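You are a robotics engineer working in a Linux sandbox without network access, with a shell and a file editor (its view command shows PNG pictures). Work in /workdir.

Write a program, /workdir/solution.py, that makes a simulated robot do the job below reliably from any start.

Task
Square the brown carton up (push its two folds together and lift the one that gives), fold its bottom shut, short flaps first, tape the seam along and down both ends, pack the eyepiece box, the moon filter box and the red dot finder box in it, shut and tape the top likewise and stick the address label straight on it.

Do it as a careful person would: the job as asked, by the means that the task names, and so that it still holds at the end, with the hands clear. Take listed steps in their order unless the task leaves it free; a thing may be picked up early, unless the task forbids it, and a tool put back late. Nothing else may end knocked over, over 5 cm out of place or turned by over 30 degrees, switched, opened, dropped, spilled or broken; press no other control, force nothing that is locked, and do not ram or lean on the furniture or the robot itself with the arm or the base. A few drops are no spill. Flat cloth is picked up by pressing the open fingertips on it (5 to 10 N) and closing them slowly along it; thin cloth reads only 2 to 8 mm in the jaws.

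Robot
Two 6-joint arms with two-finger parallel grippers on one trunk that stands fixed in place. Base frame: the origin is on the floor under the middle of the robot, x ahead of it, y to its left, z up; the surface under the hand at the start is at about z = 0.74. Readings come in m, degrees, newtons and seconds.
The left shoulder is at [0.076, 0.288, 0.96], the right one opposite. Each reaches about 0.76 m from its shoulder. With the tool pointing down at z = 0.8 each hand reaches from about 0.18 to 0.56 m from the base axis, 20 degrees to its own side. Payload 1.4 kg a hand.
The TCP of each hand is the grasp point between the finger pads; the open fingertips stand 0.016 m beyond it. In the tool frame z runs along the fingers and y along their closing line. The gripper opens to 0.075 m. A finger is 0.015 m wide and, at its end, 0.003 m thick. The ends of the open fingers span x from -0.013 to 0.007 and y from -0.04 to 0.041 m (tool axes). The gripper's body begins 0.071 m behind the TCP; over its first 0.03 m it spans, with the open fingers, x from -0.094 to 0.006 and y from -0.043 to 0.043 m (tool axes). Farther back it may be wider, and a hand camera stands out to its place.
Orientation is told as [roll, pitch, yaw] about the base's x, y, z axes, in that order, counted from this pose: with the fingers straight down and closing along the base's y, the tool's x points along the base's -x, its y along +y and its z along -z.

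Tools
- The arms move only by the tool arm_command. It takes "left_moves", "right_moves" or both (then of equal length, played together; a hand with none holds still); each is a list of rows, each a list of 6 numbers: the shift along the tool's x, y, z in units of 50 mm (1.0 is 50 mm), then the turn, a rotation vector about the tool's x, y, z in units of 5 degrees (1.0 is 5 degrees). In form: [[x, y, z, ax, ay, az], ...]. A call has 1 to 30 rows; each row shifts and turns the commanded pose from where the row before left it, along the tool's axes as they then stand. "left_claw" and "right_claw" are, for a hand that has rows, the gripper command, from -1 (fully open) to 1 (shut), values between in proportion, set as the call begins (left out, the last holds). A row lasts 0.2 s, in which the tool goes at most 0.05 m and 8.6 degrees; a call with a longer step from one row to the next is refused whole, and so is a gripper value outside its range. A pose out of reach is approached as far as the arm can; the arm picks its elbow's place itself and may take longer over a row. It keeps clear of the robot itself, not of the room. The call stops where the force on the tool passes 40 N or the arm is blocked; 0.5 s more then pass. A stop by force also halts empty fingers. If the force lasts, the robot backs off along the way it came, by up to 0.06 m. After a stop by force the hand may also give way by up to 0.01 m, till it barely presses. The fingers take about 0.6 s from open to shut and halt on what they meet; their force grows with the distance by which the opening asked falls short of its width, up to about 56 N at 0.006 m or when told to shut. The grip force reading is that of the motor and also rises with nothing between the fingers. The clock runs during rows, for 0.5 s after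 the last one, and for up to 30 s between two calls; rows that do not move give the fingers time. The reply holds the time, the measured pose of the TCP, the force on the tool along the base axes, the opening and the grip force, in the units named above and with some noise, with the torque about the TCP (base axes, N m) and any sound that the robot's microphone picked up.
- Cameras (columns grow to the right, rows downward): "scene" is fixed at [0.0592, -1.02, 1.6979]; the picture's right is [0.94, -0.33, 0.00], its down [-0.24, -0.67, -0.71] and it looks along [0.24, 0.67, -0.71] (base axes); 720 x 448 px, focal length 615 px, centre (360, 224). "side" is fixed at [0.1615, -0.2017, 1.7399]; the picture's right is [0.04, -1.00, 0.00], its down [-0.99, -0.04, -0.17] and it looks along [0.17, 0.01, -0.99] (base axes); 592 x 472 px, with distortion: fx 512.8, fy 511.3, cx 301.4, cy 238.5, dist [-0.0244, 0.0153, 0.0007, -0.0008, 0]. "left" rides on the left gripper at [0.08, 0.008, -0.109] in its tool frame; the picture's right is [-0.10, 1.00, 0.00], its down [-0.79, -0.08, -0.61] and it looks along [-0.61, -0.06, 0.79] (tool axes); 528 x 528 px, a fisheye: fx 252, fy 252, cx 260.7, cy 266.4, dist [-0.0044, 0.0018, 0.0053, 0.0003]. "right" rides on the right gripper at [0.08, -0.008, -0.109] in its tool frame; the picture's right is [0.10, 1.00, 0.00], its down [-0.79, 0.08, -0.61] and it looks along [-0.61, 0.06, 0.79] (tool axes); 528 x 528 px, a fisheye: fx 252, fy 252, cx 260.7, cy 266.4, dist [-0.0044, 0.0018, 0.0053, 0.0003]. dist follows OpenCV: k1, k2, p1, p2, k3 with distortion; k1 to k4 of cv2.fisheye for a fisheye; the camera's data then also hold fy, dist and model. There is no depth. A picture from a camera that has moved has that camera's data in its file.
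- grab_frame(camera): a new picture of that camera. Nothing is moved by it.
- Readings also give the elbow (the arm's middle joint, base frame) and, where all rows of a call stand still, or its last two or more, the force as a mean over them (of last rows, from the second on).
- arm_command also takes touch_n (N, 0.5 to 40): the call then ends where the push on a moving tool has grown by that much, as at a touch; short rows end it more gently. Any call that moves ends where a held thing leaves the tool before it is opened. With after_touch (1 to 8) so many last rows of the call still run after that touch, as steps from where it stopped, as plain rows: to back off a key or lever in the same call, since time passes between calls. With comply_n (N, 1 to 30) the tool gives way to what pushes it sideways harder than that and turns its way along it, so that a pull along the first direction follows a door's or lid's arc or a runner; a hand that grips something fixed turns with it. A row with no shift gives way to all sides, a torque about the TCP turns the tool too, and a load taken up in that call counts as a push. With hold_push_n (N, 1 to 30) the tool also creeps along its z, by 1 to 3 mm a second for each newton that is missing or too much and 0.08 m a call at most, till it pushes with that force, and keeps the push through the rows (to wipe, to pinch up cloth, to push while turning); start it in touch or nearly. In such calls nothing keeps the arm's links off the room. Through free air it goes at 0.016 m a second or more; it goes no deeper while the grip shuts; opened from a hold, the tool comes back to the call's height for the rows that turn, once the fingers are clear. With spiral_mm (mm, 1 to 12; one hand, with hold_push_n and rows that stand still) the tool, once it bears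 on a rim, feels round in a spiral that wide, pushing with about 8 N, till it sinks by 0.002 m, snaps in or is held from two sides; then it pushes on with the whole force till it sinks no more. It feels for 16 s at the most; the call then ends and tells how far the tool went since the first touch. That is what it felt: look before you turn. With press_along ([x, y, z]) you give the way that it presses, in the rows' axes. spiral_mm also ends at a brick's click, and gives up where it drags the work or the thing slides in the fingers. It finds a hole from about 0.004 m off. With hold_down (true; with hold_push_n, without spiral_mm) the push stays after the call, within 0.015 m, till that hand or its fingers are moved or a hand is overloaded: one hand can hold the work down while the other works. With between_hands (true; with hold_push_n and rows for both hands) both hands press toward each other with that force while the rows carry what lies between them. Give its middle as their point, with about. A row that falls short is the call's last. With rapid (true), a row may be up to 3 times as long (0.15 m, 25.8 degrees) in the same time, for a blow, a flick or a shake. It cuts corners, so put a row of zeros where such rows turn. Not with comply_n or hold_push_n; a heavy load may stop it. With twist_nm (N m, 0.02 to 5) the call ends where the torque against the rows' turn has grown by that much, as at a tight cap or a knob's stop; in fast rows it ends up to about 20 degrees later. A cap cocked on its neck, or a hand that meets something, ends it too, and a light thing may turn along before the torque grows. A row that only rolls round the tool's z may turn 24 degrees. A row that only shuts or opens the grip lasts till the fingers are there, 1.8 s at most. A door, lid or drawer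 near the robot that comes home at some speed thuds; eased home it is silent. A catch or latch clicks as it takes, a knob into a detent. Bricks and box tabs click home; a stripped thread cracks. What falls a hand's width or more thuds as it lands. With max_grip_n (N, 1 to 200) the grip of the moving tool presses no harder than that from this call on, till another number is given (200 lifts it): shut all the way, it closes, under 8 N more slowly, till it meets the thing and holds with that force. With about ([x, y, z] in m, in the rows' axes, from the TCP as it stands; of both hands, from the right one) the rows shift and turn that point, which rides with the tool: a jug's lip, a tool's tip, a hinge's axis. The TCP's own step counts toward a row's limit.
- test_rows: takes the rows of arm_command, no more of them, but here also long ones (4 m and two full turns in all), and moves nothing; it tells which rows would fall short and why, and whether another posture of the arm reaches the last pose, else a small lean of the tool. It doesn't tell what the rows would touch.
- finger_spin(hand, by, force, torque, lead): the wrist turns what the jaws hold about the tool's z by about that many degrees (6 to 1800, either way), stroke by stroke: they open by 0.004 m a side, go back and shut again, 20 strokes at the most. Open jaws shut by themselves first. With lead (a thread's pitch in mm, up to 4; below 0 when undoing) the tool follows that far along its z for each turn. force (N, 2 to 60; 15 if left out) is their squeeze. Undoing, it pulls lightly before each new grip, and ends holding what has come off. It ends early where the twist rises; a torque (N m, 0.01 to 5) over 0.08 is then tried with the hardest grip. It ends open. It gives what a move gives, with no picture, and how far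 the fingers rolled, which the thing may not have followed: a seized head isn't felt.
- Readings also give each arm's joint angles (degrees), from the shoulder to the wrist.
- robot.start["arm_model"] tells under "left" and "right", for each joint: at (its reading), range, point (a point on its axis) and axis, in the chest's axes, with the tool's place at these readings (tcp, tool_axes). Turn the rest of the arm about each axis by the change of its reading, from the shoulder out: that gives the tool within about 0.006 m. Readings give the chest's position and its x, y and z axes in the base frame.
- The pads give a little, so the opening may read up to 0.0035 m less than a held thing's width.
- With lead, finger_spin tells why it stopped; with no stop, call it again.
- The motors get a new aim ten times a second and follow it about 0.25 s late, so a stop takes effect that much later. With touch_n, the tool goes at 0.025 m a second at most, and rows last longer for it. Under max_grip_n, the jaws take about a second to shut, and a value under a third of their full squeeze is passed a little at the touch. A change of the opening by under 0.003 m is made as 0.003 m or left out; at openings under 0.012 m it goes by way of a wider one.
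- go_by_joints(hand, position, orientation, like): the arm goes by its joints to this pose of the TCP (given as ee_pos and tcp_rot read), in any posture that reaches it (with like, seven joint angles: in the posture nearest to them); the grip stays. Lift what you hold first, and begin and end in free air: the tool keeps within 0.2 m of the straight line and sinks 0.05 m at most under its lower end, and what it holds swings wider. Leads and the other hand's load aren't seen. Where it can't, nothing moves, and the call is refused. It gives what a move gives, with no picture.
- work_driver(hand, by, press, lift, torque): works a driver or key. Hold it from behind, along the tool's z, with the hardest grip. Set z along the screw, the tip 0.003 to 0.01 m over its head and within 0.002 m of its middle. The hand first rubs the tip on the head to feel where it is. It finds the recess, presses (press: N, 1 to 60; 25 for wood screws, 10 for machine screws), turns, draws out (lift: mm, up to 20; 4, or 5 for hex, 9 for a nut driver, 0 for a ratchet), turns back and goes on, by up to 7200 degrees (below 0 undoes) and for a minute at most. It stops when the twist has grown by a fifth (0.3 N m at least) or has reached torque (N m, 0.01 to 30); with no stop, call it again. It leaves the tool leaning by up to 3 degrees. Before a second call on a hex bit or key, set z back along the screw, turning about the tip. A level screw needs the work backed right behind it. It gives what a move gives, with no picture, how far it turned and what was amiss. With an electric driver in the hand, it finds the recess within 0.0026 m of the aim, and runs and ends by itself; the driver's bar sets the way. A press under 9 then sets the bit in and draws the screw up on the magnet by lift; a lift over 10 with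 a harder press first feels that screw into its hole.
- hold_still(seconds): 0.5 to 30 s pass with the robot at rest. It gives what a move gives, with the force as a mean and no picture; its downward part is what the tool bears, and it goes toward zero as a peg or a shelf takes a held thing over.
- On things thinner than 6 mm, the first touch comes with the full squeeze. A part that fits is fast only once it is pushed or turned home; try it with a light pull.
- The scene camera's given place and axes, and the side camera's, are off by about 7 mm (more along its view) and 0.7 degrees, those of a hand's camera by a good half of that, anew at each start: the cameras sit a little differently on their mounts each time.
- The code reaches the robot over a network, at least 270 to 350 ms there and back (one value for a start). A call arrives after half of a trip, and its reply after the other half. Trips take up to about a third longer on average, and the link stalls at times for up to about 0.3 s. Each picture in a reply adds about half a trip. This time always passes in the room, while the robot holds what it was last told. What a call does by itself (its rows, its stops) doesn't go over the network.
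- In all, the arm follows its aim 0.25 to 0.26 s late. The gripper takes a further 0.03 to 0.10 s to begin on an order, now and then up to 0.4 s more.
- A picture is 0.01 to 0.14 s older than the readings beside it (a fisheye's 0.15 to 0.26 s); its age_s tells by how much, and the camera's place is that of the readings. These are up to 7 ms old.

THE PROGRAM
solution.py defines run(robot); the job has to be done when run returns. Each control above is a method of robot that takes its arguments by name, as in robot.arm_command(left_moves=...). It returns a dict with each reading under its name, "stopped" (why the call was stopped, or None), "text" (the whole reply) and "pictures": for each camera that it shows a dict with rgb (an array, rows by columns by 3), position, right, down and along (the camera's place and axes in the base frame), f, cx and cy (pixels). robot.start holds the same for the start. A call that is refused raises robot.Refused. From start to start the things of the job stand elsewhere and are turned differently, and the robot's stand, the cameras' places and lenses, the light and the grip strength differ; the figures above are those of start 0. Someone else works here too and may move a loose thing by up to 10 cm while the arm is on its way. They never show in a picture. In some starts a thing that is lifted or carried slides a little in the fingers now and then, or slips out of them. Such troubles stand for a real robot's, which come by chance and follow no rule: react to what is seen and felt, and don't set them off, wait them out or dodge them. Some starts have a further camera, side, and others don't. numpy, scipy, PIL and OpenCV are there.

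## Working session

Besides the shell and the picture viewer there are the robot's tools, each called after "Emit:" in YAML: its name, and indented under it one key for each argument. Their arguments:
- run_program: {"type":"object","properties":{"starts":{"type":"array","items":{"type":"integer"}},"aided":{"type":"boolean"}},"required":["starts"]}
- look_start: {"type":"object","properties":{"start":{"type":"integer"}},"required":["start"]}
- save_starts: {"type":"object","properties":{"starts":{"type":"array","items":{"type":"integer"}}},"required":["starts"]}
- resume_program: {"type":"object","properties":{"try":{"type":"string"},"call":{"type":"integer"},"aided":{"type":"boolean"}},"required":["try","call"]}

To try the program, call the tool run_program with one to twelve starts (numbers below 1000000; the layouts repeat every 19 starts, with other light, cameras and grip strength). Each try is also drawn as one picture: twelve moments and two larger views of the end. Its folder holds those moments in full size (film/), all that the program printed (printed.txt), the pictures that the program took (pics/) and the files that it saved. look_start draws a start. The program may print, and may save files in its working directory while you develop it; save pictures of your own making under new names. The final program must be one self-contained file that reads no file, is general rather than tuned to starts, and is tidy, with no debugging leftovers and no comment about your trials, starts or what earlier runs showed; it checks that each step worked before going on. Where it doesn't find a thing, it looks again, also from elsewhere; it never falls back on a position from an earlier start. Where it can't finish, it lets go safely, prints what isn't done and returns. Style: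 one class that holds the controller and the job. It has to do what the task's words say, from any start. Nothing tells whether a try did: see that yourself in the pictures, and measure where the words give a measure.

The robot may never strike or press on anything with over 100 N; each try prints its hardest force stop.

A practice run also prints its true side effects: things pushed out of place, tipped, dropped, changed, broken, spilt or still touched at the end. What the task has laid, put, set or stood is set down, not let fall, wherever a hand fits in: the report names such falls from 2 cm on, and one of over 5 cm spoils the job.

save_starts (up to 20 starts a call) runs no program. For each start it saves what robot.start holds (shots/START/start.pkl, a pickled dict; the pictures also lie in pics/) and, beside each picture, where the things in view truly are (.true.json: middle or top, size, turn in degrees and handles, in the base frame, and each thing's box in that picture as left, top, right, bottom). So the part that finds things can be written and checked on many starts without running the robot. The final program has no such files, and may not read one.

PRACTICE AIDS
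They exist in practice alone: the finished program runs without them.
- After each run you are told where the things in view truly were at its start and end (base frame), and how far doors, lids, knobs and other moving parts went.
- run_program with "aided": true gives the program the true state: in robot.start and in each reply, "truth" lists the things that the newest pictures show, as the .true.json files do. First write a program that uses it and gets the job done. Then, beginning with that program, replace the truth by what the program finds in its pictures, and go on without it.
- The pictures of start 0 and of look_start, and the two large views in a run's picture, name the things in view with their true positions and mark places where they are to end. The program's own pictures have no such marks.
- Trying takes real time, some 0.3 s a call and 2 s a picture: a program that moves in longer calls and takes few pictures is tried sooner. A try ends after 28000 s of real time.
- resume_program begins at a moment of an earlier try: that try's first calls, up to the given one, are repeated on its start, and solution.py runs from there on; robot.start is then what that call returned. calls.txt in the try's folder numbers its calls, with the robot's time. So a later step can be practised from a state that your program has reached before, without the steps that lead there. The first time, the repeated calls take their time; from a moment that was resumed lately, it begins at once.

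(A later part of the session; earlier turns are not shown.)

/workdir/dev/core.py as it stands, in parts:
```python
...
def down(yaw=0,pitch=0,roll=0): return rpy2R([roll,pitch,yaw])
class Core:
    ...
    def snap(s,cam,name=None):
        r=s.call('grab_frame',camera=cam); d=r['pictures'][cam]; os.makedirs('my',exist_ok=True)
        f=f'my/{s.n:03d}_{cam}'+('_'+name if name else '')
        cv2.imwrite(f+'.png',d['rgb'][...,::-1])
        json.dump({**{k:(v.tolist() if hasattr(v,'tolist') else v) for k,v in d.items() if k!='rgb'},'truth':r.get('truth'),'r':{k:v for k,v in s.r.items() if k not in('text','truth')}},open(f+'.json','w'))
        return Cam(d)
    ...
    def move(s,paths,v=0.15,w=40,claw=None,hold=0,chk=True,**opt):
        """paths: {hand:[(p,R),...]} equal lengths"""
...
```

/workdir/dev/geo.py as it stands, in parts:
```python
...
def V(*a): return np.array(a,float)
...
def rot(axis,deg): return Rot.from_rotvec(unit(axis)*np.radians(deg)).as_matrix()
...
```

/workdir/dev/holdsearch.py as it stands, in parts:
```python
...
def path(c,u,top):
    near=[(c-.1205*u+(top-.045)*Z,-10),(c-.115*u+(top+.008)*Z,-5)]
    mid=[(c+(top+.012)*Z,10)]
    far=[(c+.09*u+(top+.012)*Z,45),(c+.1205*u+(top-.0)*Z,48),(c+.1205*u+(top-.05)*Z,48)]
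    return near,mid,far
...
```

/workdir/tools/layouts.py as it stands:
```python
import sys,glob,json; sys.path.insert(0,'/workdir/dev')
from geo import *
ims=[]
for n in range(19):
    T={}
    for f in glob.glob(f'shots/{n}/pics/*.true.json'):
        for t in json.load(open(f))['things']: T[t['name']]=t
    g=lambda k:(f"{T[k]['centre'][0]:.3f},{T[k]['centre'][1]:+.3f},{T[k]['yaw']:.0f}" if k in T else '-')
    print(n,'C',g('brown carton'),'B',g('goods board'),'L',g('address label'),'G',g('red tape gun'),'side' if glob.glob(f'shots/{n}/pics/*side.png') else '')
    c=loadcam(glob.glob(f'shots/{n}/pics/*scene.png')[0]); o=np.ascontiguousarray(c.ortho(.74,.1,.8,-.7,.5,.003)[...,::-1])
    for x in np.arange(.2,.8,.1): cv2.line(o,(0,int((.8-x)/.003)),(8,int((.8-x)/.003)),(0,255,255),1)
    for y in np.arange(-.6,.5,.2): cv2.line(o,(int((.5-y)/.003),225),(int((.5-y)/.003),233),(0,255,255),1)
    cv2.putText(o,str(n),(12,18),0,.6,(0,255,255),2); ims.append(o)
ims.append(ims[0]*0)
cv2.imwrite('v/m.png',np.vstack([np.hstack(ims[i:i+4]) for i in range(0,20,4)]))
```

View /workdir/start0/pics/000_scene.png

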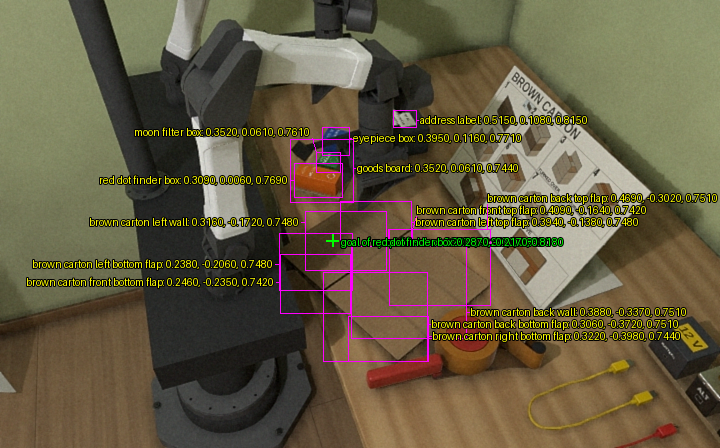

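```bash
cd /workdir; for r in 012 013 017 019 023 032 033 034; do echo "#### $r"; cat runs/${r}_start4/solution.py; done
```

```text
#### 012
import sys; sys.path.insert(0,'/workdir/dev')
from core import *
def run(robot):
    s=Core(robot); s.changes()
    def fr():
        t=s.T['brown carton']; c=V(*t['centre'][:2],0.74); yaw=t['yaw']
        ex=rot(Z,yaw)@X; return c-0.105*ex,c+0.255*ex,ex,rot(Z,yaw+90)
    A,C,ex,Ry=fr(); R=Ry@rot(Y,-10)@DOWN
    pl=A+0.06*ex+0.01*Z; pr=C-0.06*ex+0.012*Z
    Q=nat(L,pl,30)
    s.move({L:[tcp(pl+0.09*Z,Q),tcp(pl+0.02*Z,Q)],Rt:[tcp(pr+0.09*Z,R),tcp(pr+0.02*Z,R)]},claw={L:1,Rt:1})
    s.move({L:[tcp(pl-0.005*Z,Q)],Rt:[tcp(pr-0.005*Z,R)]},v=0.03)
    d=V(-0.03,0.07,0); F=-6*Z
    s.move({L:[loaded(L,*tcp(pl,Q),F)],Rt:[loaded(Rt,*tcp(pr,R),F)]},v=0.05); s.show('press')
    F=F+3*unit(d)
    s.move({L:[loaded(L,*tcp(pl+d,Q),F)],Rt:[loaded(Rt,*tcp(pr+d,R),F)]},v=0.06); s.show('drag')
    s.move({L:[tcp(pl+d,Q),tcp(pl+d+0.03*Z,Q)],Rt:[tcp(pr+d,R),tcp(pr+d+0.03*Z,R)]},v=0.1); s.show('off')
    s.snap(Rt); s.snap(L); s.snap('scene')
    s.mark()
#### 013
import sys; sys.path.insert(0,'/workdir/dev')
from core import *
def run(robot):
    s=Core(robot); s.changes()
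    def fr():
        t=s.T['brown carton']; c=V(*t['centre'][:2],0.74); yaw=t['yaw']
        ex=rot(Z,yaw)@X; return c-0.105*ex,c+0.255*ex,ex,rot(Z,yaw+90)
    A,C,ex,Ry=fr()
    RL=Ry@rot(X,-30)@rot(Y,-5)@DOWN; RR=Ry@rot(X,30)@rot(Y,-10)@DOWN
    s.move({L:[tcp(A-0.018*ex+0.03*Z,RL)],Rt:[tcp(C+0.018*ex+0.03*Z,RR)]})
    s.move({L:[tcp(A-0.018*ex-0.008*Z,RL)],Rt:[tcp(C+0.018*ex-0.008*Z,RR)]},v=0.035); s.show('down')
    dz={h:s.pose(h)[0][2]+0.016*s.pose(h)[1][2,2]-0.74 for h in (L,Rt)}; s.mem.update(dz=dz,A=A,C=C,ex=ex,Ry=Ry); print(dz)
    A=A+dz[L]*Z; C=C+dz[Rt]*Z
    s.servo({L:tcp(A-0.012*ex+0.000*Z,RL),Rt:tcp(C+0.012*ex+0.005*Z,RR)},n=3,tol=0.001); s.show('up')
    s.move({L:[(s.cmd[L][0]+0.016*ex,RL)],Rt:[(s.cmd[Rt][0]-0.016*ex,RR)]},v=0.03); s.show('touch'); s.snap(L); s.snap(Rt); s.mark()
    A=s.pose(L)[0]+0.016*RL[:,2]; C=s.pose(Rt)[0]+0.016*RR[:,2]
    for F,r,z in ((6,30,0),(14,30,0),(14,30,.015),(20,30,.02),(26,30,.02),(26,22,.02),(26,16,.02),(26,10,.02),(26,4,.02)):
        RR=Ry@rot(X,r)@rot(Y,-10)@DOWN; u=unit(C+z*Z-A)
        s.move({L:[loaded(L,*tcp(A,RL),F*u-2*Z,A)],Rt:[loaded(Rt,*tcp(C+z*Z,RR),-F*u+0.5*Z,C+z*Z)]},v=0.05,w=12,hold=1,chk=False); s.show(f'F{F} r{r} W={s.T["left wall"]["now"]}'); 
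        if s.T['left wall']['now']>10: break
    s.mark(); s.snap(L); s.snap(Rt)
#### 017
import sys; sys.path.insert(0,'/workdir/dev')
from core import *
def run(robot):
    s=Core(robot); s.changes()
    ex,Ry=s.mem['ex'],s.mem['Ry']
    RL=Ry@rot(X,-35)@rot(Y,-5)@DOWN; RR=Ry@rot(Y,-10)@DOWN
    arc=lambda t,r=0.151:r*(np.cos(np.radians(t))*ex+np.sin(np.radians(t))*Z)
    s.by(Rt,0.05*Z+0.02*ex)
    s.move({L:[tcp(V(0.40,0.08,0.748),RL),tcp(V(0.405,0.0,0.748),RL)]},v=0.06); s.show('shift')
    t=s.T['brown carton']; A=V(*t['centre'][:2],0.746)-0.108*ex; B=A+0.21*ex
    W=s.T['left wall']['now']; P=lambda t:B+arc(t)-0.035*ex+0.003*Z
    s.move({Rt:[tcp(P(W)+0.03*Z,RR)]}); s.move({Rt:[tcp(P(W),RR)]},v=0.05)
    def go(F,ts,left=True,hold=1):
        Q=[loaded(Rt,*tcp(P(t),RR),F,P(t)) for t in ts]; d={Rt:Q}
        if left: d[L]=[loaded(L,*tcp(A,RL),2*ex-2*Z,A)]*len(Q)
        s.move(d,v=0.1,w=15,hold=hold,chk=False); s.show(f't{ts[-1]} W={s.T["left wall"]["now"]}',(Rt,))
    go(-3*Z-2*ex,[W]); go(-5*Z-4*ex,[80,90]); go(-7*Z-2*ex,[100,110]);
    s.move({L:[tcp(A-0.03*ex+0.02*Z,RL),tcp(A-0.13*ex+0.13*Z,RL)]}); s.show('left off',(Rt,))
    go(-5*Z,[120,130,140],False);  s.snap('scene')
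    go(0*Z,[125,110,95,80],False); s.by(Rt,0.03*Z); s.call('hold_still',seconds=2); s.show('2s'); s.mark()
    s.snap('scene')
#### 019
import sys; sys.path.insert(0,'/workdir/dev')
from core import *
def run(robot):
    s=Core(robot); s.changes()
    t=s.T['brown carton']; c=V(*t['centre'][:2],0.825)+V(-0.035,-0.011,0)
    n={L:-Y,Rt:Y}
    def ori(h,ph): return rot(Y,ph)@rot(X,-35 if h==L else 35)@rot(Z,-20 if h==L else 20)@DOWN
    def P(h,c,ph,gap=0,F=0):
        R=ori(h,ph); at=c-n[h]*(0.1085+gap); return loaded(h,at-support(R,0,n[h]),R,F*n[h]+(0.5*Z if F else 0),at)
    def both(seq,**k): s.move({h:[P(h,*a) for a in seq] for h in n},**k)
    s.move({h:[P(h,c+0.12*Z,-20,0.04)] for h in n})
    both([(c+0.006*Z,-20,0.03)]); both([(c+0.006*Z,-20,0)],v=0.06); both([(c+0.006*Z,-20,0,4)],v=0.05,chk=False); s.show('squeeze'); s.mark()
    for z in (0.03,0.06,0.11):
        both([(c+z*Z,-20,0,4)],v=0.08,chk=False,hold=1); s.show(f'z{z}')
    s.snap('scene')
    both([(c+0.11*Z,10,0,4)],v=0.08,chk=False,hold=1); s.show('rot')
    both([(c+0.11*Z,10,0,2)],v=0.08,chk=False,hold=1); s.show('F2')
    s.snap('scene'); s.mark()
#### 023
import sys; sys.path.insert(0,'/workdir/dev')
from core import *
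def run(robot):
    s=Core(robot); s.changes()
    c=V(0.348,-0.138,0.94)
    def ori(h,ph): return rot(Y,ph)@rot(X,-35 if h==L else 35)@rot(Z,-20 if h==L else 20)@DOWN
    n=(L,Rt); sg={L:1,Rt:-1}
    def P(h,c,yaw,gap=0,F=0):
        Ry=rot(Z,yaw); R=Ry@ori(h,-5); nn=-sg[h]*Ry@Y; at=c-nn*(0.1085+gap); return loaded(h,at-support(R,0,nn),R,F*nn+(0.5*Z if F else 0),at)
    def both(seq,**k): s.move({h:[P(h,*a) for a in seq] for h in n},**k)
    both([(c+0.01*Z,0,0,3),(V(.36,-.11,.95),-15,0,3)],v=0.06,chk=False,hold=5); s.show('carry')
    both([(V(.36,-.11,.932),-15,0,3),(V(.385,-.117,.925),-15,0,3),(V(.395,-.12,.915),-15,0,2)],v=0.04,chk=False); s.show('down')
    both([(V(.395,-.12,.915),-15,0.03,0)],v=0.04,chk=False); s.show('free'); s.mark()
    c,u=s.upright()
    if s.dry: c=V(.41,-.12,.866); u=rot(Z,80)@X
    u=rot(Z,(s.T['left wall']['now']-90)/2)@u; print(c,u)
    Ry=rot(Z,np.degrees(np.arctan2(u[1],u[0]))-90); w=0.05
    R={L:Ry@down(-90,-48),Rt:Ry@down(90,-48)}
    def F(h,a,f=0,gap=0,r=0.058):
        a=np.radians(a); nn=sg[h]*u*np.cos(a)+Z*np.sin(a); at=c+sg[h]*.105*u+.047*Z+r*(Z*np.cos(a)-sg[h]*u*np.sin(a))+(.0035+gap)*nn
        return loaded(h,at-support(R[h],w,-nn)+0.003*Z,R[h],-f*nn,at)
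    s.move({h:[F(h,0,0,0.04)] for h in n},claw={h:1-w/.0375 for h in n}); s.move({h:[F(h,0,0,0.006)] for h in n},v=0.06); s.show('pre')
    for a,f in ((0,1.5),(10,3),(25,4),(45,4),(70,4),(90,4)): s.move({h:[F(h,a,f)] for h in n},v=0.06,chk=a>80); s.show(f'a{a}')
    s.snap('scene'); s.mark()
    s.move({h:[F(h,70),F(h,45)] for h in n},v=0.08); s.show('back')
    for a in (110,125):
        s.move({h:[F(h,90,2),F(h,a,4)] for h in n},v=0.06); s.show(f'a{a}'); s.move({h:[F(h,90),F(h,60)] for h in n},v=0.08); s.show('back')
    s.mark(); s.snap('scene')
#### 032
import sys; sys.path.insert(0,'/workdir/dev')
from core import *
def run(robot):
    s=Core(robot); s.changes()
    c,u=s.upright(); n=np.cross(u,Z); f=V(*s.T['back wall']['centre'][:2],0); c=f-.0767*n
    def short(h,c,u,far,lat,lean,first=False):
        n=np.cross(u,Z); o=other(h); sg=SG[h]
        Ro=side(o,u,50); Rh=side(h,u,50,0,lean); pin=c+far*.0767*n-sg*.035*u+.972*Z; hinge=c+sg*.105*u+.913*Z
        def geo(th,off=0):
            t=np.radians(th); d=Z*np.cos(t)-sg*u*np.sin(t); nn=-sg*u*np.cos(t)-Z*np.sin(t)
            return hinge+.062*d-(.0035+off)*nn+far*lat*n*np.interp(th,[40,110],[1,.4]),nn
        def at(th,F=0,off=0,b=0):
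            q,nn=geo(th,off); p,R=loaded(h,q-support(Rh,0,nn),Rh,F*nn,q); return p+b,R
        if not first:
            s.move({o:[(pin+.05*Z,Ro)],h:[(at(0,0,.025)[0]+.04*Z,Rh)]},claw={o:-.3,h:1})
            s.move({o:[(pin,Ro)],h:[at(0,0,.025)]},v=.06); s.servo({o:(pin,Ro)}); s.show('at')
            s.grip(o,1,hold=5,max_grip_n=25); s.show('pinch'); s.mark()
        b=np.zeros(3)
        for th in(8,16,24,34,46,60,74,88,100,110,118):
            s.move({h:[at(th,min(7,th*.45),0,b)]},v=.05,hold=1); q,nn=geo(th); p,R=s.pose(h); m=p+support(R,0,nn); b=np.clip(b+.7*(q-m),-.03,.03)
            l=m-hinge; s.show(f'th{th}: {np.degrees(np.arctan2(-sg*l@u,l[2])):.0f} r{np.hypot(l@u,l[2])*1000:.0f} d{76-far*l@n*1000:.0f}',(h,))
            if not s.dry and abs(s.T['left wall']['now']-90)>20: return False
        s.snap(h); s.snap('scene')
        s.move({h:[at(t) for t in(90,70,50)]},v=.08,hold=1); s.show('back')
        s.to(h,at(30,0,.02)[0]+.04*Z); s.grip(o,-.3); s.by(o,.06*Z); s.show('free'); s.snap(h); s.mark(); return True
    if not short(L,c,u,1,.061,22,True): return
    if not s.dry: c,u=s.upright(); c[2]=0
    short(Rt,c,u,-1,.02,0)
#### 033
import sys; sys.path.insert(0,'/workdir/dev')
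from core import *
def run(robot):
    s=Core(robot); s.changes()
    c,u=s.upright(); c[2]=0; n=np.cross(u,Z)
    R={h:side(h,u,35) for h in SG}
    def at(h,th,r=.055,F=0):
        sg=SG[h]; t=np.radians(th); d=Z*np.cos(t)-sg*u*np.sin(t); nn=-sg*u*np.cos(t)-Z*np.sin(t)
        q=c+sg*.105*u+.913*Z+r*d-.0035*nn; return loaded(h,q-support(R[h],0,nn),R[h],F*nn,q)
    def both(*a,**k): s.move({h:[at(h,*x) for x in a] for h in SG},**k)
    s.move({h:[(s.cmd[h][0]+V(0,0,1.03-s.cmd[h][0][2]),s.cmd[h][1]),(at(h,60)[0]+.05*Z,R[h])] for h in SG},claw={L:1,Rt:1})
    both((60,),(90,.055,2),(110,.055,3),v=.06,hold=2); s.show('110')
    both((90,),(55,),v=.06,hold=2); s.show('rel')
    both((90,.055,2),(110,.055,3),(120,.055,3),v=.06,hold=2); s.show('120'); s.call('hold_still',seconds=20); s.show('held')
    both((90,),(55,),v=.06,hold=2); s.show('rel')
    both((90,.055,2),(110,.055,3),(125,.055,3),(135,.055,4),v=.06,hold=2); s.show('135')
    both((145,.055,4),v=.06,hold=2); s.show('145'); s.snap('scene')
    both((120,),(90,),(55,),v=.06,hold=2); s.show('rel'); s.call('hold_still',seconds=10); s.show('wait'); s.mark()
#### 034
import sys; sys.path.insert(0,'/workdir/dev')
from steps import *
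def run(robot):
    s=Core(robot); s.changes()
    c,u=s.upright(); c[2]=0; n=np.cross(u,Z)
    R={L:side(L,u,52,0,18),Rt:side(Rt,u,58,0,-8)}
    def geo(h,th,off=0):
        e=-SG[h]*n; t=np.radians(th); d=Z*np.cos(t)-e*np.sin(t); nn=-e*np.cos(t)-Z*np.sin(t)
        return c+.075*e+.917*Z+.060*d-(.0035+off)*nn+SG[h]*.006*u,nn
    def at(h,th,F=0,off=0,b=0):
        q,nn=geo(h,th,off); p,R_=loaded(h,q-support(R[h],0,nn),R[h],F*nn,q); return p+b,R_
    s.move({h:[(s.cmd[h][0]+V(0,0,1.03-s.cmd[h][0][2]),side(h,u,50)),(at(h,0,0,.02)[0]+.04*Z,R[h])] for h in SG})
    s.move({h:[at(h,0,0,.02)] for h in SG},v=.06); s.show('at'); s.mark()
    b={h:np.zeros(3) for h in SG}
    for th in(6,14,24,34,46,58,70,82,90):
        s.move({h:[at(h,th,np.interp(th,[0,20,55,80],[0,8,9,5]),0,b[h])] for h in SG},v=.05,hold=1); o=''
        for h in SG:
            q,nn=geo(h,th); p,R_=s.pose(h); m=p+support(R_,0,nn); b[h]=np.clip(b[h]+.6*(q-m),-.025,.025)
        s.show(f'th{th}')
    s.snap('scene'); s.snap(L)
    s.move({h:[at(h,t) for t in(70,50,30)] for h in SG},v=.08,hold=1); s.show('back')
    s.move({h:[(at(h,30)[0]+.05*Z+.06*SG[h]*u,side(h,u,50))] for h in SG}); s.snap(L); s.snap('scene'); s.mark()
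```

```bash
cd /workdir; for r in 014 042 044 045; do echo "#### $r"; cat runs/${r}_start4/solution.py; done; echo; cat runs/013_start4/printed.txt | cut -c1-200; cat runs/014_start4/printed.txt | cut -c1-200; cat runs/017_start4/printed.txt | cut -c1-200
```

```text
#### 014
import sys; sys.path.insert(0,'/workdir/dev')
from core import *
def run(robot):
    s=Core(robot); s.changes()
    ex,Ry=s.mem['ex'],s.mem['Ry']
    RL=Ry@rot(X,-30)@rot(Y,-5)@DOWN; RR=Ry@rot(X,4)@rot(Y,-10)@DOWN
    A=s.pose(L)[0]+0.016*RL[:,2]; C=s.pose(Rt)[0]+0.016*RR[:,2]
    arc=lambda t:0.15*(np.cos(np.radians(t))*ex+np.sin(np.radians(t))*Z)
    B=C-arc(7.5); print(A,C,B)
    def go(F,t,hold=1):
        C=B+arc(t); u=unit(C-A)
        s.move({L:[loaded(L,*tcp(A,RL),F*u-2*Z,A)],Rt:[loaded(Rt,*tcp(C,RR),-F*u,C)]},v=0.08,w=15,hold=hold,chk=False); s.show(f'F{F} t{t} W={s.T["left wall"]["now"]}')
    for F,t in ((20,10),(14,10),(10,10),(7,10),(7,20),(5,30),(4,45),(3,60),(3,75),(2,90)): go(F,t)
    s.mark(); s.snap('scene'); s.snap(L); s.snap(Rt)
    s.by(Rt,0.04*ex); s.show('off'); s.call('hold_still',seconds=3); s.show('3s'); s.call('hold_still',seconds=10); s.show('13s'); s.mark()
#### 042
import sys; sys.path.insert(0,'/workdir/dev')
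from steps import *
import world
def run(robot):
    s=Core(robot); s.changes()
    c,u=s.upright()
    slide(s,c,psi_of(u),V(.41,-.15),138,.875); s.mark()
    c,u=s.upright(); c[2]=0
    if s.dry: c=V(.41,-.15,0); u=dirv(138)
    n=np.cross(u,Z); print(c,psi_of(u))
    s.to(L,V(.33,.10,1.02),down(-30,-15))
    get_gun(s,V(.46,-.439,.769),np.eye(3)); world.ROLLER[:]=(.1455,-.0355,0)
    s.move({Rt:[gunpose(c-.19*u+.90*Z,u,-10)]},hold=1); s.show('gun'); s.mark()
    R=side(L,u,48); q=c+.06*u+.9205*Z; sp=support(R,0,-Z)
    s.to(L,q-sp+.08*Z,R,claw=-.8); s.snap(L)
    s.move({L:[loaded(L,q-sp+z*Z,R,-F*Z,q+z*Z) for z,F in((.04,4),(.015,10),(0,16))]},v=.06,hold=1); s.show('hold',(L,))
    s.snap(L); s.snap('scene'); s.mark()
#### 044
import sys; sys.path.insert(0,'/workdir/dev')
from steps import *
import world
def run(robot):
    s=Core(robot); s.changes(); world.ROLLER[:]=(.1455,-.0355,0)
    s.to(L,V(.33,.10,1.02),down(-30,-15))
    t=s.T['brown carton']; u=dirv(t['yaw']+180); n=np.cross(u,Z); c=V(*t['centre'][:2],0)+.0767*n; top=.9205
    def go(a,z,tau,F=(0,0,0),tag='',**k):
        s.move({Rt:[gunpose(c+a*u+(top+z)*Z,u,tau,F)]},hold=1,**k); r,G=roller(s); r=r-c-top*Z
        s.show(f'{tag} roller {V(r@u,r@n,r[2])*1000//1} tau {np.degrees(np.arcsin(-G[:,0]@u)):.0f}',(Rt,)); return r@u,r[2]
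    gun_ready(s,V(.46,-.439,.769),np.eye(3),[gunpose(c-.175*u+.94*Z,u,-10)]); s.show('gun'); s.mark()
    R=side(L,u,32); q=c+.055*u+top*Z; sp=support(R,0,-Z)
    s.to(L,q-sp+.07*Z,R,claw=-.7)
    s.move({L:[loaded(L,q-sp+z*Z,R,-F*Z,q+z*Z) for z,F in((.04,4),(.015,10),(0,15))]},v=.06,hold=1); s.show('hold',(L,))
    go(-.145,-.06,-10,v=.06); s.snap(L)
    a0,_=go(-.1205,-.06,-10,6*u,'press',v=.04); s.mark()
    if s.dry: a0=-.1205
    go(a0,-.03,-10,6*u+2*Z,'up',v=.04); go(a0,-.008,-10,5*u+2*Z,'up',v=.04)
    go(a0+.005,.004,-8,4*u-1*Z,'edge',v=.03); go(a0+.015,.006,-5,2*u-5*Z,'edge',v=.03); _,z0=go(-.05,.006,0,2*u-7*Z,'top',v=.04); s.snap('scene'); s.mark()
    s.move({L:[(q-sp+.01*Z,R),(q-sp+.05*Z+.02*u,R)]},v=.1)
    R2=tilted(90,58,270); q2=c+.01*u+.042*n+top*Z; sp2=support(R2,0,-Z)
    s.move({L:[(q2-sp2+.03*Z+.06*Y,R2)]},claw={L:1})
    if s.dry: z0=.004
    for a,tau in((.0,15),(.04,30),(.075,42)): go(a,z0,tau,u-7*Z,'top',v=.04,w=25)
    s.to(L,q2-sp2+.025*Z); s.move({L:[loaded(L,q2-sp2,R2,-13*Z,q2)]},v=.06,hold=1); s.show('hold',(L,)); s.snap('scene'); s.mark()
    go(.09,z0,42,-6*Z,'top',v=.03); go(.10,z0,42,-4*Z,'top',v=.03); go(.108,z0-.004,42,-3*Z,'edge',v=.03)
    a1,_=go(.11,z0-.012,42,-3*u-Z,'edge',v=.03); a1,_=go(.11,z0-.02,42,-5*u-Z,'wall',v=.03)
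    for z in(-.035,-.05,-.065): go(.11,z0+z,42,-5*u-Z,'wall',v=.03)
    s.snap('scene'); s.mark()
    for tau in(32,22): go(.11,z0-.06,tau,-4*u,'cut',w=15)
    go(.135,z0-.055,30,v=.04); go(.14,.04,20); go(.0,.08,0); s.to(L,q2-sp2+.04*Z,R2); s.snap('scene'); s.to(L,c+.16*u+.95*Z,side(L,u,40)); s.snap(L); s.mark()
#### 045
import sys; sys.path.insert(0,'/workdir/dev')
from steps import *
import world
def run(robot):
    s=Core(robot); s.changes(); world.ROLLER[:]=(.1455,-.0355,0)
    t=s.T['brown carton']; u=dirv(t['yaw']+180); n=np.cross(u,Z); c=V(*t['centre'][:2],0)+.0767*n; top=.9205
    def go(a,z,tau,F=(0,0,0),tag='',**k):
        s.move({Rt:[gunpose(c+a*u+(top+z)*Z,u,tau,F)]},hold=1,**k); r,G=roller(s); r=r-c-top*Z
        s.show(f'{tag} roller {V(r@u,r@n,r[2])*1000//1} tau {np.degrees(np.arcsin(-G[:,0]@u)):.0f}',(Rt,)); return r@u,r[2]
    if not held(s): return
    R2=tilted(90,58,270); q2=c+.01*u+.042*n+top*Z; sp2=support(R2,0,-Z)
    z0=.007
    for a in np.arange(.095,.15,.008):
        a1,z1=go(a,z0,42,-4.5*Z,'top',v=.04)
        if z1<z0-.010: break
    if s.dry: a1=.12
    go(a1,z0-.02,42,-Z,'edge',v=.03)
    a1,_=go(a1-.002,z0-.022,42,-4*u,'wall',v=.03)
    if s.dry: a1=.12
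    for z in(-.035,-.05,-.065,-.075): go(a1,z0+z,42,-5*u-Z,'wall',v=.03)
    s.snap('scene'); s.mark()
    for tau in(32,22): go(a1,z0-.06,tau,-4*u,'cut',w=15)
    go(a1+.025,z0-.055,30,v=.04); go(.14,.04,20); go(.0,.08,0); s.to(L,q2-sp2+.04*Z,R2); s.snap('scene'); s.to(L,c+.16*u+.95*Z,side(L,u,40)); s.snap(L); s.mark()

   !! 9 right fing/roll:-11 body/roll:-11
[10] down |l 410,67,756 e3,-2,10 r0,-1,-0 F-1,1,4 w0 |r 413,-345,757 e1,-2,12 r-0,-0,-0 F0,-1,6 w0 G=460,-439,769,0,0 fT=0
{'left': np.float64(0.002186736840386061), 'right': np.float64(0.003703026920608976)}
   !! 10 right body/roll:-4 fing/roll:-3
   !! 11 right body/roll:1 fing/roll:5
[13] up |l 408,65,756 e9,5,11 r-0,-1,0 F1,5,8 w0 |r 412,-329,758 e3,-6,-1 r-1,-0,0 F2,-0,-1 w0 
[14] touch |l 408,62,756 e8,18,11 r1,-0,2 F-3,8,9 w0 |r 412,-321,758 e4,-14,-2 r-2,-1,-0 F1,-4,4 w0 C=410,-58,742,-89,0
== mark 16 t=21.4 
[17] F6 r30 W=2.0 |l 407,56,759 e-1,16,-4 r4,0,1 F-2,4,0 w0 |r 409,-315,762 e5,-21,-5 r-6,-2,-1 F-2,-3,0 w0 C=409,-53,743,-89,1
[18] F14 r30 W=2.0 |l 407,54,760 e-2,47,-26 r11,2,4 F-2,10,2 w0 |r 408,-313,762 e17,-52,-17 r-13,-5,-1 F-1,-11,0 w0 
[19] F14 r30 W=2.0 |l 407,55,760 e-2,49,-28 r12,2,4 F-2,12,-0 w0 |r 404,-313,767 e13,-51,-26 r-13,-4,-1 F1,-12,-1 w0 
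[20] F20 r30 W=2.0 |l 407,53,761 e0,71,-47 r17,3,7 F-1,18,1 w0 |r 403,-311,774 e21,-70,-35 r-18,-6,-0 F1,-18,-1 w0 C=408,-52,746,-90,2
[21] F26 r30 W=2.0 |l 407,52,761 e5,91,-67 r23,4,10 F-0,23,1 w0 |r 402,-309,776 e29,-89,-45 r-23,-9,0 F1,-24,0 w0 
[22] F26 r22 W=2.0 |l 407,52,761 e5,91,-67 r23,4,10 F-1,23,1 w0 |r 404,-307,778 e31,-95,-39 r-22,-8,-1 F1,-25,0 w0 
[23] F26 r16 W=2.0 |l 407,52,761 e5,91,-67 r23,4,10 F-2,25,1 w0 |r 405,-305,778 e30,-99,-34 r-22,-8,-2 F2,-25,0 w0 
[24] F26 r10 W=2.0 |l 407,52,761 e5,91,-67 r23,4,10 F-1,23,1 w0 |r 406,-303,777 e27,-102,-29 r-23,-6,-3 F1,-25,-0 w0 
[25] F26 r4 W=2.6 |l 407,52,761 e5,91,-67 r23,4,10 F-2,23,1 w0 |r 409,-301,778 e25,-105,-23 r-23,-5,-4 F2,-24,0 w0 C=410,-52,747,-89,3
== mark 25 t=37.2 
[0.409 0.044 0.748] [ 0.412 -0.3    0.762] [ 0.409 -0.151  0.743]
[26] F20 t10 W=12.4 |l 407,53,761 e1,82,-53 r17,3,7 F-1,22,0 w0 |r 412,-299,785 e19,-90,-12 r-19,-4,-4 F2,-21,3 w0 C=410,-52,742,-89,0 W=12
[27] F14 t10 W=12.3 |l 407,55,760 e-2,59,-34 r12,2,4 F0,15,0 w0 |r 412,-301,785 e13,-66,-6 r-14,-2,-3 F-0,-15,1 w0 
[28] F10 t10 W=12.3 |l 406,56,760 e-2,44,-23 r8,2,3 F-1,11,2 w0 |r 412,-302,785 e9,-49,-3 r-10,-2,-2 F1,-12,1 w0 
[29] F7 t10 W=12.1 |l 406,57,759 e-1,32,-14 r6,1,2 F-2,9,2 w0 |r 412,-303,785 e7,-36,-2 r-7,-1,-2 F1,-8,0 w0 
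[30] F7 t20 W=12.1 |l 406,57,759 e-2,33,-16 r6,1,2 F0,9,2 w0 |r 408,-300,804 e3,-39,-7 r-8,-1,-2 F0,-9,-1 w0 C=408,-51,747,-89,3
[31] F5 t30 W=11.7 |l 406,58,759 e-2,25,-11 r5,1,1 F-1,8,2 w0 |r 406,-295,827 e0,-36,-6 r-7,-0,-1 F-0,-7,-0 w0 C=408,-50,755,-90,7
[32] F4 t45 W=11.4 |l 407,61,758 e-1,24,-11 r5,1,2 F1,7,-0 w0 |r 407,-283,858 e1,-42,-5 r-9,0,-1 F-0,-9,2 w0 C=409,-45,764,-90,12 fB=0
[33] F3 t60 W=30.0 |l 407,61,757 e-0,20,-8 r4,0,1 F-0,4,1 w0 |r 406,-263,885 e-1,-49,-2 r-11,0,-1 F0,-8,2 w0 C=409,-47,760,-90,10 W=30
[34] F3 t75 W=75.5 |l 407,61,757 e-1,20,-9 r4,0,1 F-0,4,0 w0 |r 407,-194,904 e1,-15,2 r-3,-1,-0 F-1,-4,0 w0 C=411,-49,744,-89,1 W=76
[35] F2 t90 W=91.9 |l 406,59,757 e-1,12,-5 r3,0,1 F0,2,-0 w0 |r 406,-155,910 e0,-11,3 r-2,-0,-0 F-1,-3,1 w0 C=410,-53,745,-89,1 W=92
== mark 35 t=52.5 
[39] off |l 405,57,758 e-2,10,-5 r3,0,1 F1,2,-1 w0 |r 407,-190,903 e0,-6,-4 r-2,1,-1 F2,-1,-0 w0 C=408,-55,743,-89,0 W=80
[40] 3s |l 404,56,757 e-2,10,-5 r3,0,1 F-0,1,-1 w0 |r 407,-191,903 e0,-6,-4 r-2,1,-1 F2,-0,0 w0 
[41] 13s |l 404,56,757 e-3,9,-5 r2,0,0 F-0,1,-1 w0 |r 407,-191,903 e0,-6,-4 r-2,1,-1 F1,-0,0 w0 
== mark 41 t=69.7 
[60] shift |l 402,12,762 e-1,3,1 r-0,0,-0 F-1,1,1 w0 |r 404,-299,930 e-1,-0,-7 r-0,1,-0 F0,0,-1 w0 C=398,-103,742,-89,0 W=70 bT=0 bB=0
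[63] t70.5 W=69.9 |r 396,-214,906 e2,-2,4 r-0,-1,0 F0,0,0 w0 C=398,-105,742,-89,0
[64] t90 W=90.7 |r 394,-156,914 e-0,-4,7 r-1,-1,0 F-2,-1,4 w0 W=91
[65] t110 W=116.0 |r 391,-116,900 e1,-4,9 r0,-1,0 F-1,-1,3 w0 C=396,-127,743,-90,1 W=116
[66] left off |r 391,-114,899 e1,-2,8 r0,-1,0 F-1,-1,2 w0 
[67] t140 W=135.0 |r 390,-70,869 e1,-11,21 r-0,-1,0 F-3,-4,9 w0 W=135
[69] t80 W=81.9 |r 396,-197,912 e-1,-1,-1 r-0,0,-0 F1,1,2 w0 W=82
[71] 2s |l 389,144,883 e-3,-0,-6 r1,1,0 F0,-0,-1 w0 |r 394,-198,937 e-3,-2,-6 r-1,1,-0 F0,0,-1 w0 
== mark 71 t=144.3 
```

```bash
cd /workdir; python tools/layouts.py; cat tools/mont.py tools/crop.py; ls runs/*/my/*left*.png runs/*/my/*right*.png | wc -l; ls runs/*/my/*left*.png runs/*/my/*right*.png | sed 's/runs.//; s/_start[0-9]*.my//' | tr '\n' ' '
```

```text
0 C 0.328,-0.199,-67 B 0.352,+0.061,-128 L 0.515,+0.108,-92 G - side
1 C 0.409,-0.209,-77 B 0.451,+0.083,121 L 0.626,+0.132,-101 G - side
2 C 0.363,-0.044,-88 B 0.358,+0.176,168 L 0.543,+0.246,-101 G - side
3 C 0.390,-0.070,-90 B 0.325,+0.185,93 L 0.514,+0.210,-90 G - side
4 C 0.440,-0.120,-90 B 0.428,+0.256,-99 L 0.564,+0.160,-90 G - side
5 C 0.406,-0.152,-72 B 0.416,+0.180,122 L 0.590,+0.117,-75 G - side
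6 C 0.390,-0.170,-90 B 0.316,+0.088,167 L 0.514,+0.110,-90 G - side
7 C 0.497,-0.099,-75 B 0.449,+0.228,-101 L 0.611,+0.138,-60 G - side
8 C 0.440,-0.170,-90 B 0.358,+0.209,-180 L 0.564,+0.110,-90 G - side
9 C 0.384,-0.150,-79 B 0.401,+0.184,-53 L 0.596,+0.121,-103 G - side
10 C - B 0.355,+0.103,-86 L 0.564,+0.110,-90 G - side
11 C - B 0.426,+0.203,156 L 0.611,+0.180,-111 G - side
12 C 0.366,-0.108,-74 B - L 0.587,+0.248,-96 G - side
13 C 0.440,-0.170,-90 B 0.393,+0.213,-148 L 0.564,+0.110,-90 G - side
14 C 0.340,-0.120,-90 B 0.306,+0.165,178 L 0.464,+0.160,-90 G - side
15 C 0.296,-0.172,-90 B 0.295,+0.059,77 L 0.464,+0.139,-77 G - side
16 C 0.425,-0.110,-84 B 0.413,+0.295,-100 L 0.566,+0.200,-81 G - side
17 C 0.390,-0.170,-90 B 0.331,+0.108,-153 L 0.514,+0.110,-90 G - side
18 C 0.328,-0.139,-64 B 0.326,+0.206,39 L 0.493,+0.209,-94 G - side
import sys, cv2, glob, numpy as np, os
# mont.py run cols height pattern...   -> v/m.png
run=glob.glob(f'/workdir/runs/{int(sys.argv[1]):03d}_*')[0]; cols=int(sys.argv[2]); H=int(sys.argv[3])
fs=[]
for p in sys.argv[4:]: fs+= [f for f in sorted(glob.glob(f'{run}/my/{p}.png')) ]
ims=[]
for f in fs:
    im=cv2.imread(f); im=cv2.resize(im,(int(im.shape[1]*H/im.shape[0]),H),interpolation=cv2.INTER_AREA if H<im.shape[0] else cv2.INTER_CUBIC)
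    cv2.putText(im,os.path.basename(f)[:-4],(5,18),0,0.6,(0,255,255),2); ims.append(im)
rows=[np.hstack(ims[i:i+cols]) for i in range(0,len(ims),cols)]; W=max(r.shape[1] for r in rows)
cv2.imwrite('/workdir/v/m.png',np.vstack([np.pad(r,((0,0),(0,W-r.shape[1]),(0,0))) for r in rows])); print(len(fs))
import sys, cv2, glob, numpy as np, os
sys.path.insert(0,'/workdir/dev'); from geo import *
# crop.py run cols x y z halfsize(m) outpx pattern... -> v/m.png
run=glob.glob(f'/workdir/runs/{int(sys.argv[1]):03d}_*')[0]; cols=int(sys.argv[2]); P=V(*map(float,sys.argv[3:6])); hs=float(sys.argv[6]); H=int(sys.argv[7]); ims=[]
for p in sys.argv[8:]:
  for f in sorted(glob.glob(f'{run}/my/{p}.png')):
    c=loadcam(f); u,v=c.proj(P); r=hs*c.fx/np.linalg.norm(P-c.pos); k=H/2/r
    im=cv2.warpAffine(c.rgb[...,::-1].copy(),np.array([[k,0,H/2-k*u],[0,k,H/2-k*v]]),(H,H),flags=cv2.INTER_CUBIC)
    cv2.putText(im,os.path.basename(f)[:-4],(5,18),0,0.6,(0,255,255),2); ims.append(im)
rows=[np.hstack(ims[i:i+cols]) for i in range(0,len(ims),cols)]; W=max(r.shape[1] for r in rows)
cv2.imwrite('/workdir/v/m.png',np.vstack([np.pad(r,((0,0),(0,W-r.shape[1]),(0,0))) for r in rows])); print(len(ims))
63
005/004_left.png 005/005_right.png 007/023_right.png 008/008_left.png 008/009_right.png 008/018_left.png 008/019_right.png 008/028_left.png 008/029_right.png 009/011_right.png 009/013_right.png 009/015_right.png 009/017_right.png 012/006_right.png 012/007_left.png 013/015_left.png 013/016_right.png 013/026_left.png 013/027_right.png 014/037_left.png 014/038_right.png 018/074_right.png 018/076_right.png 018/079_right.png 024/088_left.png 024/089_right.png 025/077_right.png 025/089_right.png 025/092_right.png 027/029_left.png 030/091_left.png 030/092_right.png 030/098_right.png 030/104_right.png 030/110_right.png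 030/111_left.png 030/117_left.png 030/123_left.png 031/100_left.png 031/106_left.png 032/103_left.png 032/109_left.png 032/124_right.png 032/130_right.png 034/154_left.png 034/157_left.png 035/183_left.png 036/205_left.png 036/208_left.png 037/178_right.png 038/196_left.png 038/199_left.png 039/202_left.png 040/201_left.png 040/206_left.png 041/210_left.png 042/184_left.png 042/186_left.png 043/186_left.png 043/219_left.png 044/188_left.png 044/221_left.png 045/222_left.png 
```

```bash
cd /workdir; cat > tools/mm.py <<'E'
import sys, cv2, glob, numpy as np, os
# mm.py cols height file...   -> v/m.png   (file = RUN/pattern or a path)
cols=int(sys.argv[1]); H=int(sys.argv[2]); fs=[]
for p in sys.argv[3:]:
    if os.path.exists(p): fs.append(p); continue
    r,pat=p.split('/',1); fs+=sorted(glob.glob(f'/workdir/runs/{int(r):03d}_*/my/{pat}.png'))
ims=[]
for f in fs:
    im=cv2.imread(f); im=cv2.resize(im,(int(im.shape[1]*H/im.shape[0]),H),interpolation=cv2.INTER_AREA if H<im.shape[0] else cv2.INTER_CUBIC)
    t=f.split('/'); cv2.putText(im,(t[-3]+' ' if len(t)>2 else '')+t[-1][:-4],(5,16),0,0.5,(0,255,255),1); ims.append(im)
rows=[np.hstack(ims[i:i+cols]) for i in range(0,len(ims),cols)]; W=max(r.shape[1] for r in rows)
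cv2.imwrite('/workdir/v/m.png',np.vstack([np.pad(r,((0,0),(0,W-r.shape[1]),(0,0))) for r in rows])); print(len(fs))
E
python tools/mm.py 3 480 12/006_right 12/007_left 24/088_left 32/130_right 34/157_left 45/222_left
```

```text
6
```

View /workdir/v/m.png

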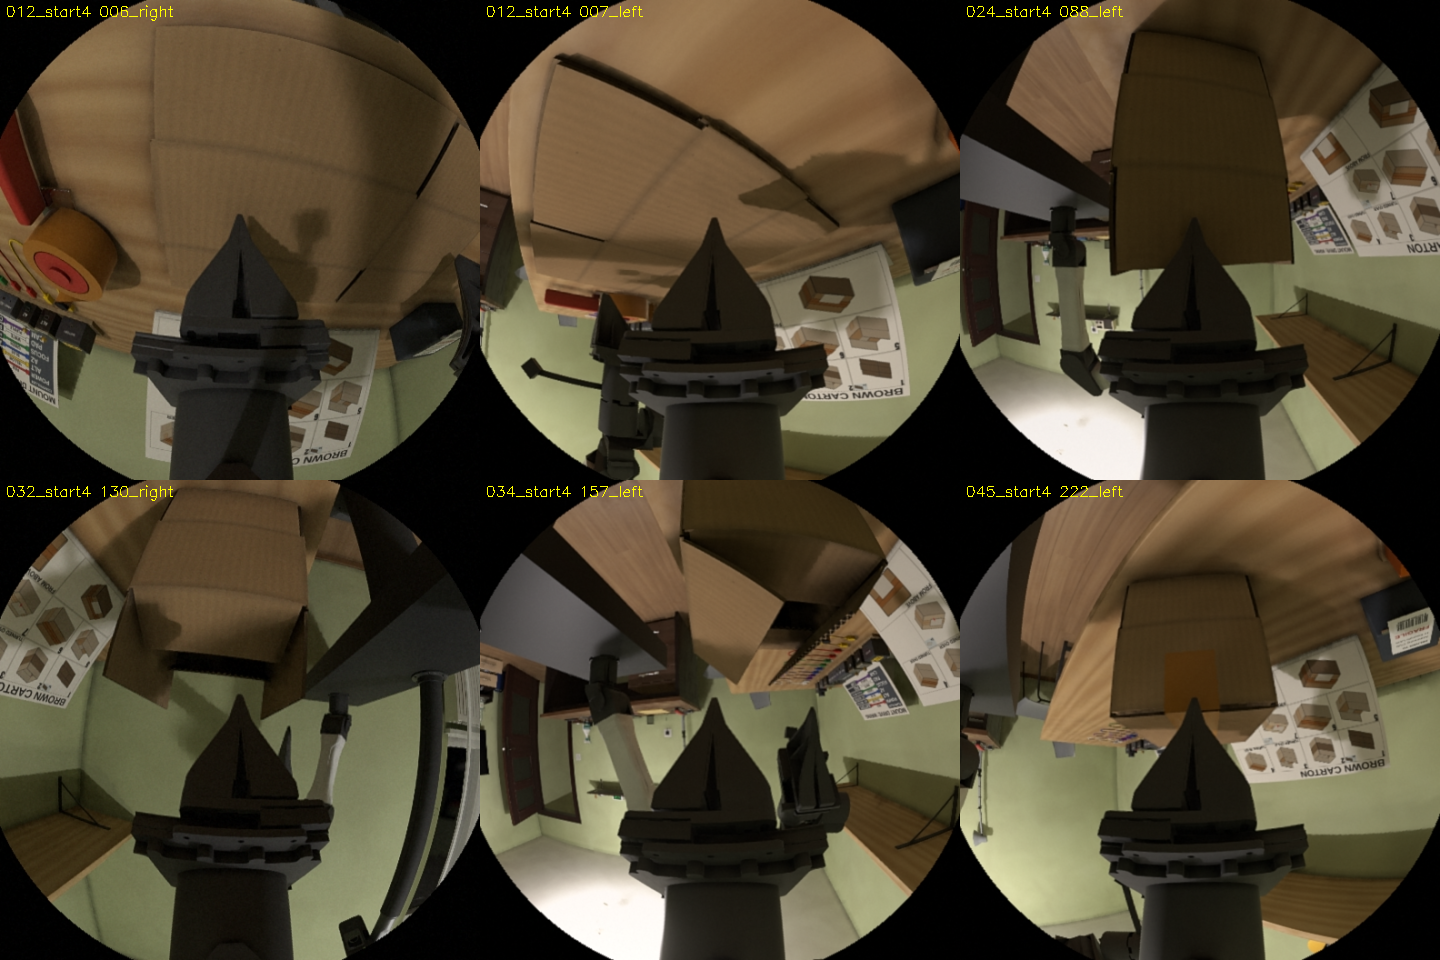

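```bash
cd /workdir; cat > solution.py <<'E'
import sys; sys.path.insert(0,'/workdir/dev')
from steps import *
def run(robot):
    s=Core(robot); t0=time.time(); print('wall',t0%10000)
    s.snap('scene')
    PL=[((.33,.20,1.02),(0,-10,0)),((.40,.15,1.0),(-40,-20,0)),((.36,.10,.98),(-70,-25,0)),((.42,.25,.95),(0,0,0)),((.33,.30,1.0),(10,-20,0)),((.40,.05,1.0),(-30,-15,-20)),((.40,.05,1.0),(-30,-15,20)),((.45,.12,1.05),(-85,-45,0)),((.33,.20,1.02),(0,-10,0))]
    for i,(p,o) in enumerate(PL):
        q=V(p[0],-p[1]-.14,p[2]); Rl=rot(Z,o[0])@down(0,o[1],o[2]); Rr=rot(Z,-o[0])@down(0,o[1],-o[2])
        s.move({L:[(V(*p),Rl)],Rt:[(q,Rr)]},v=.2,hold=1,claw={L:1 if i>3 else -1,Rt:1 if i>3 else -1}); s.snap(L); s.snap(Rt)
        if i in(0,4,7): s.snap('scene')
    print('wall',time.time()%10000,'sim',s.r['time'])
E
python dev/dry.py 4; python dev/dry.py 7; python -c "import cv2; print(cv2.__version__, hasattr(cv2,'SIFT_create'))"
```

```text
RuntimeError: unreachable right row 9/11 [ 0.45 -0.26  1.05] [  0. -45.  85.] q=[ -6.88   29.337  55.313  97.229  45.031 -92.658]
 ['e "/workdir/solution.py", line 9, in run', '"/workdir/dev/core.py", line 84, in move']
   !! 21 arms -8
RuntimeError: unreachable right row 9/11 [ 0.45 -0.26  1.05] [  0. -45.  85.] q=[ -6.88   29.337  55.313  97.229  45.031 -92.658]
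 ['e "/workdir/solution.py", line 9, in run', '"/workdir/dev/core.py", line 84, in move']
   !! 21 arms -8
4.12.0 True
```

```bash
cd /workdir; sed -i 's/((.45,.12,1.05),(-85,-45,0))/((.40,.10,1.0),(-85,-45,0))/; s/((.40,.05,1.0),(-30,-15,-20))/((.38,.08,1.0),(-30,-15,-20))/; s/((.40,.05,1.0),(-30,-15,20))/((.38,.10,1.0),(-30,-15,20))/' solution.py; python dev/dry.py 4; python dev/dry.py 7
```

```text
dry ok, t= 22.3

dry ok, t= 22.3
```

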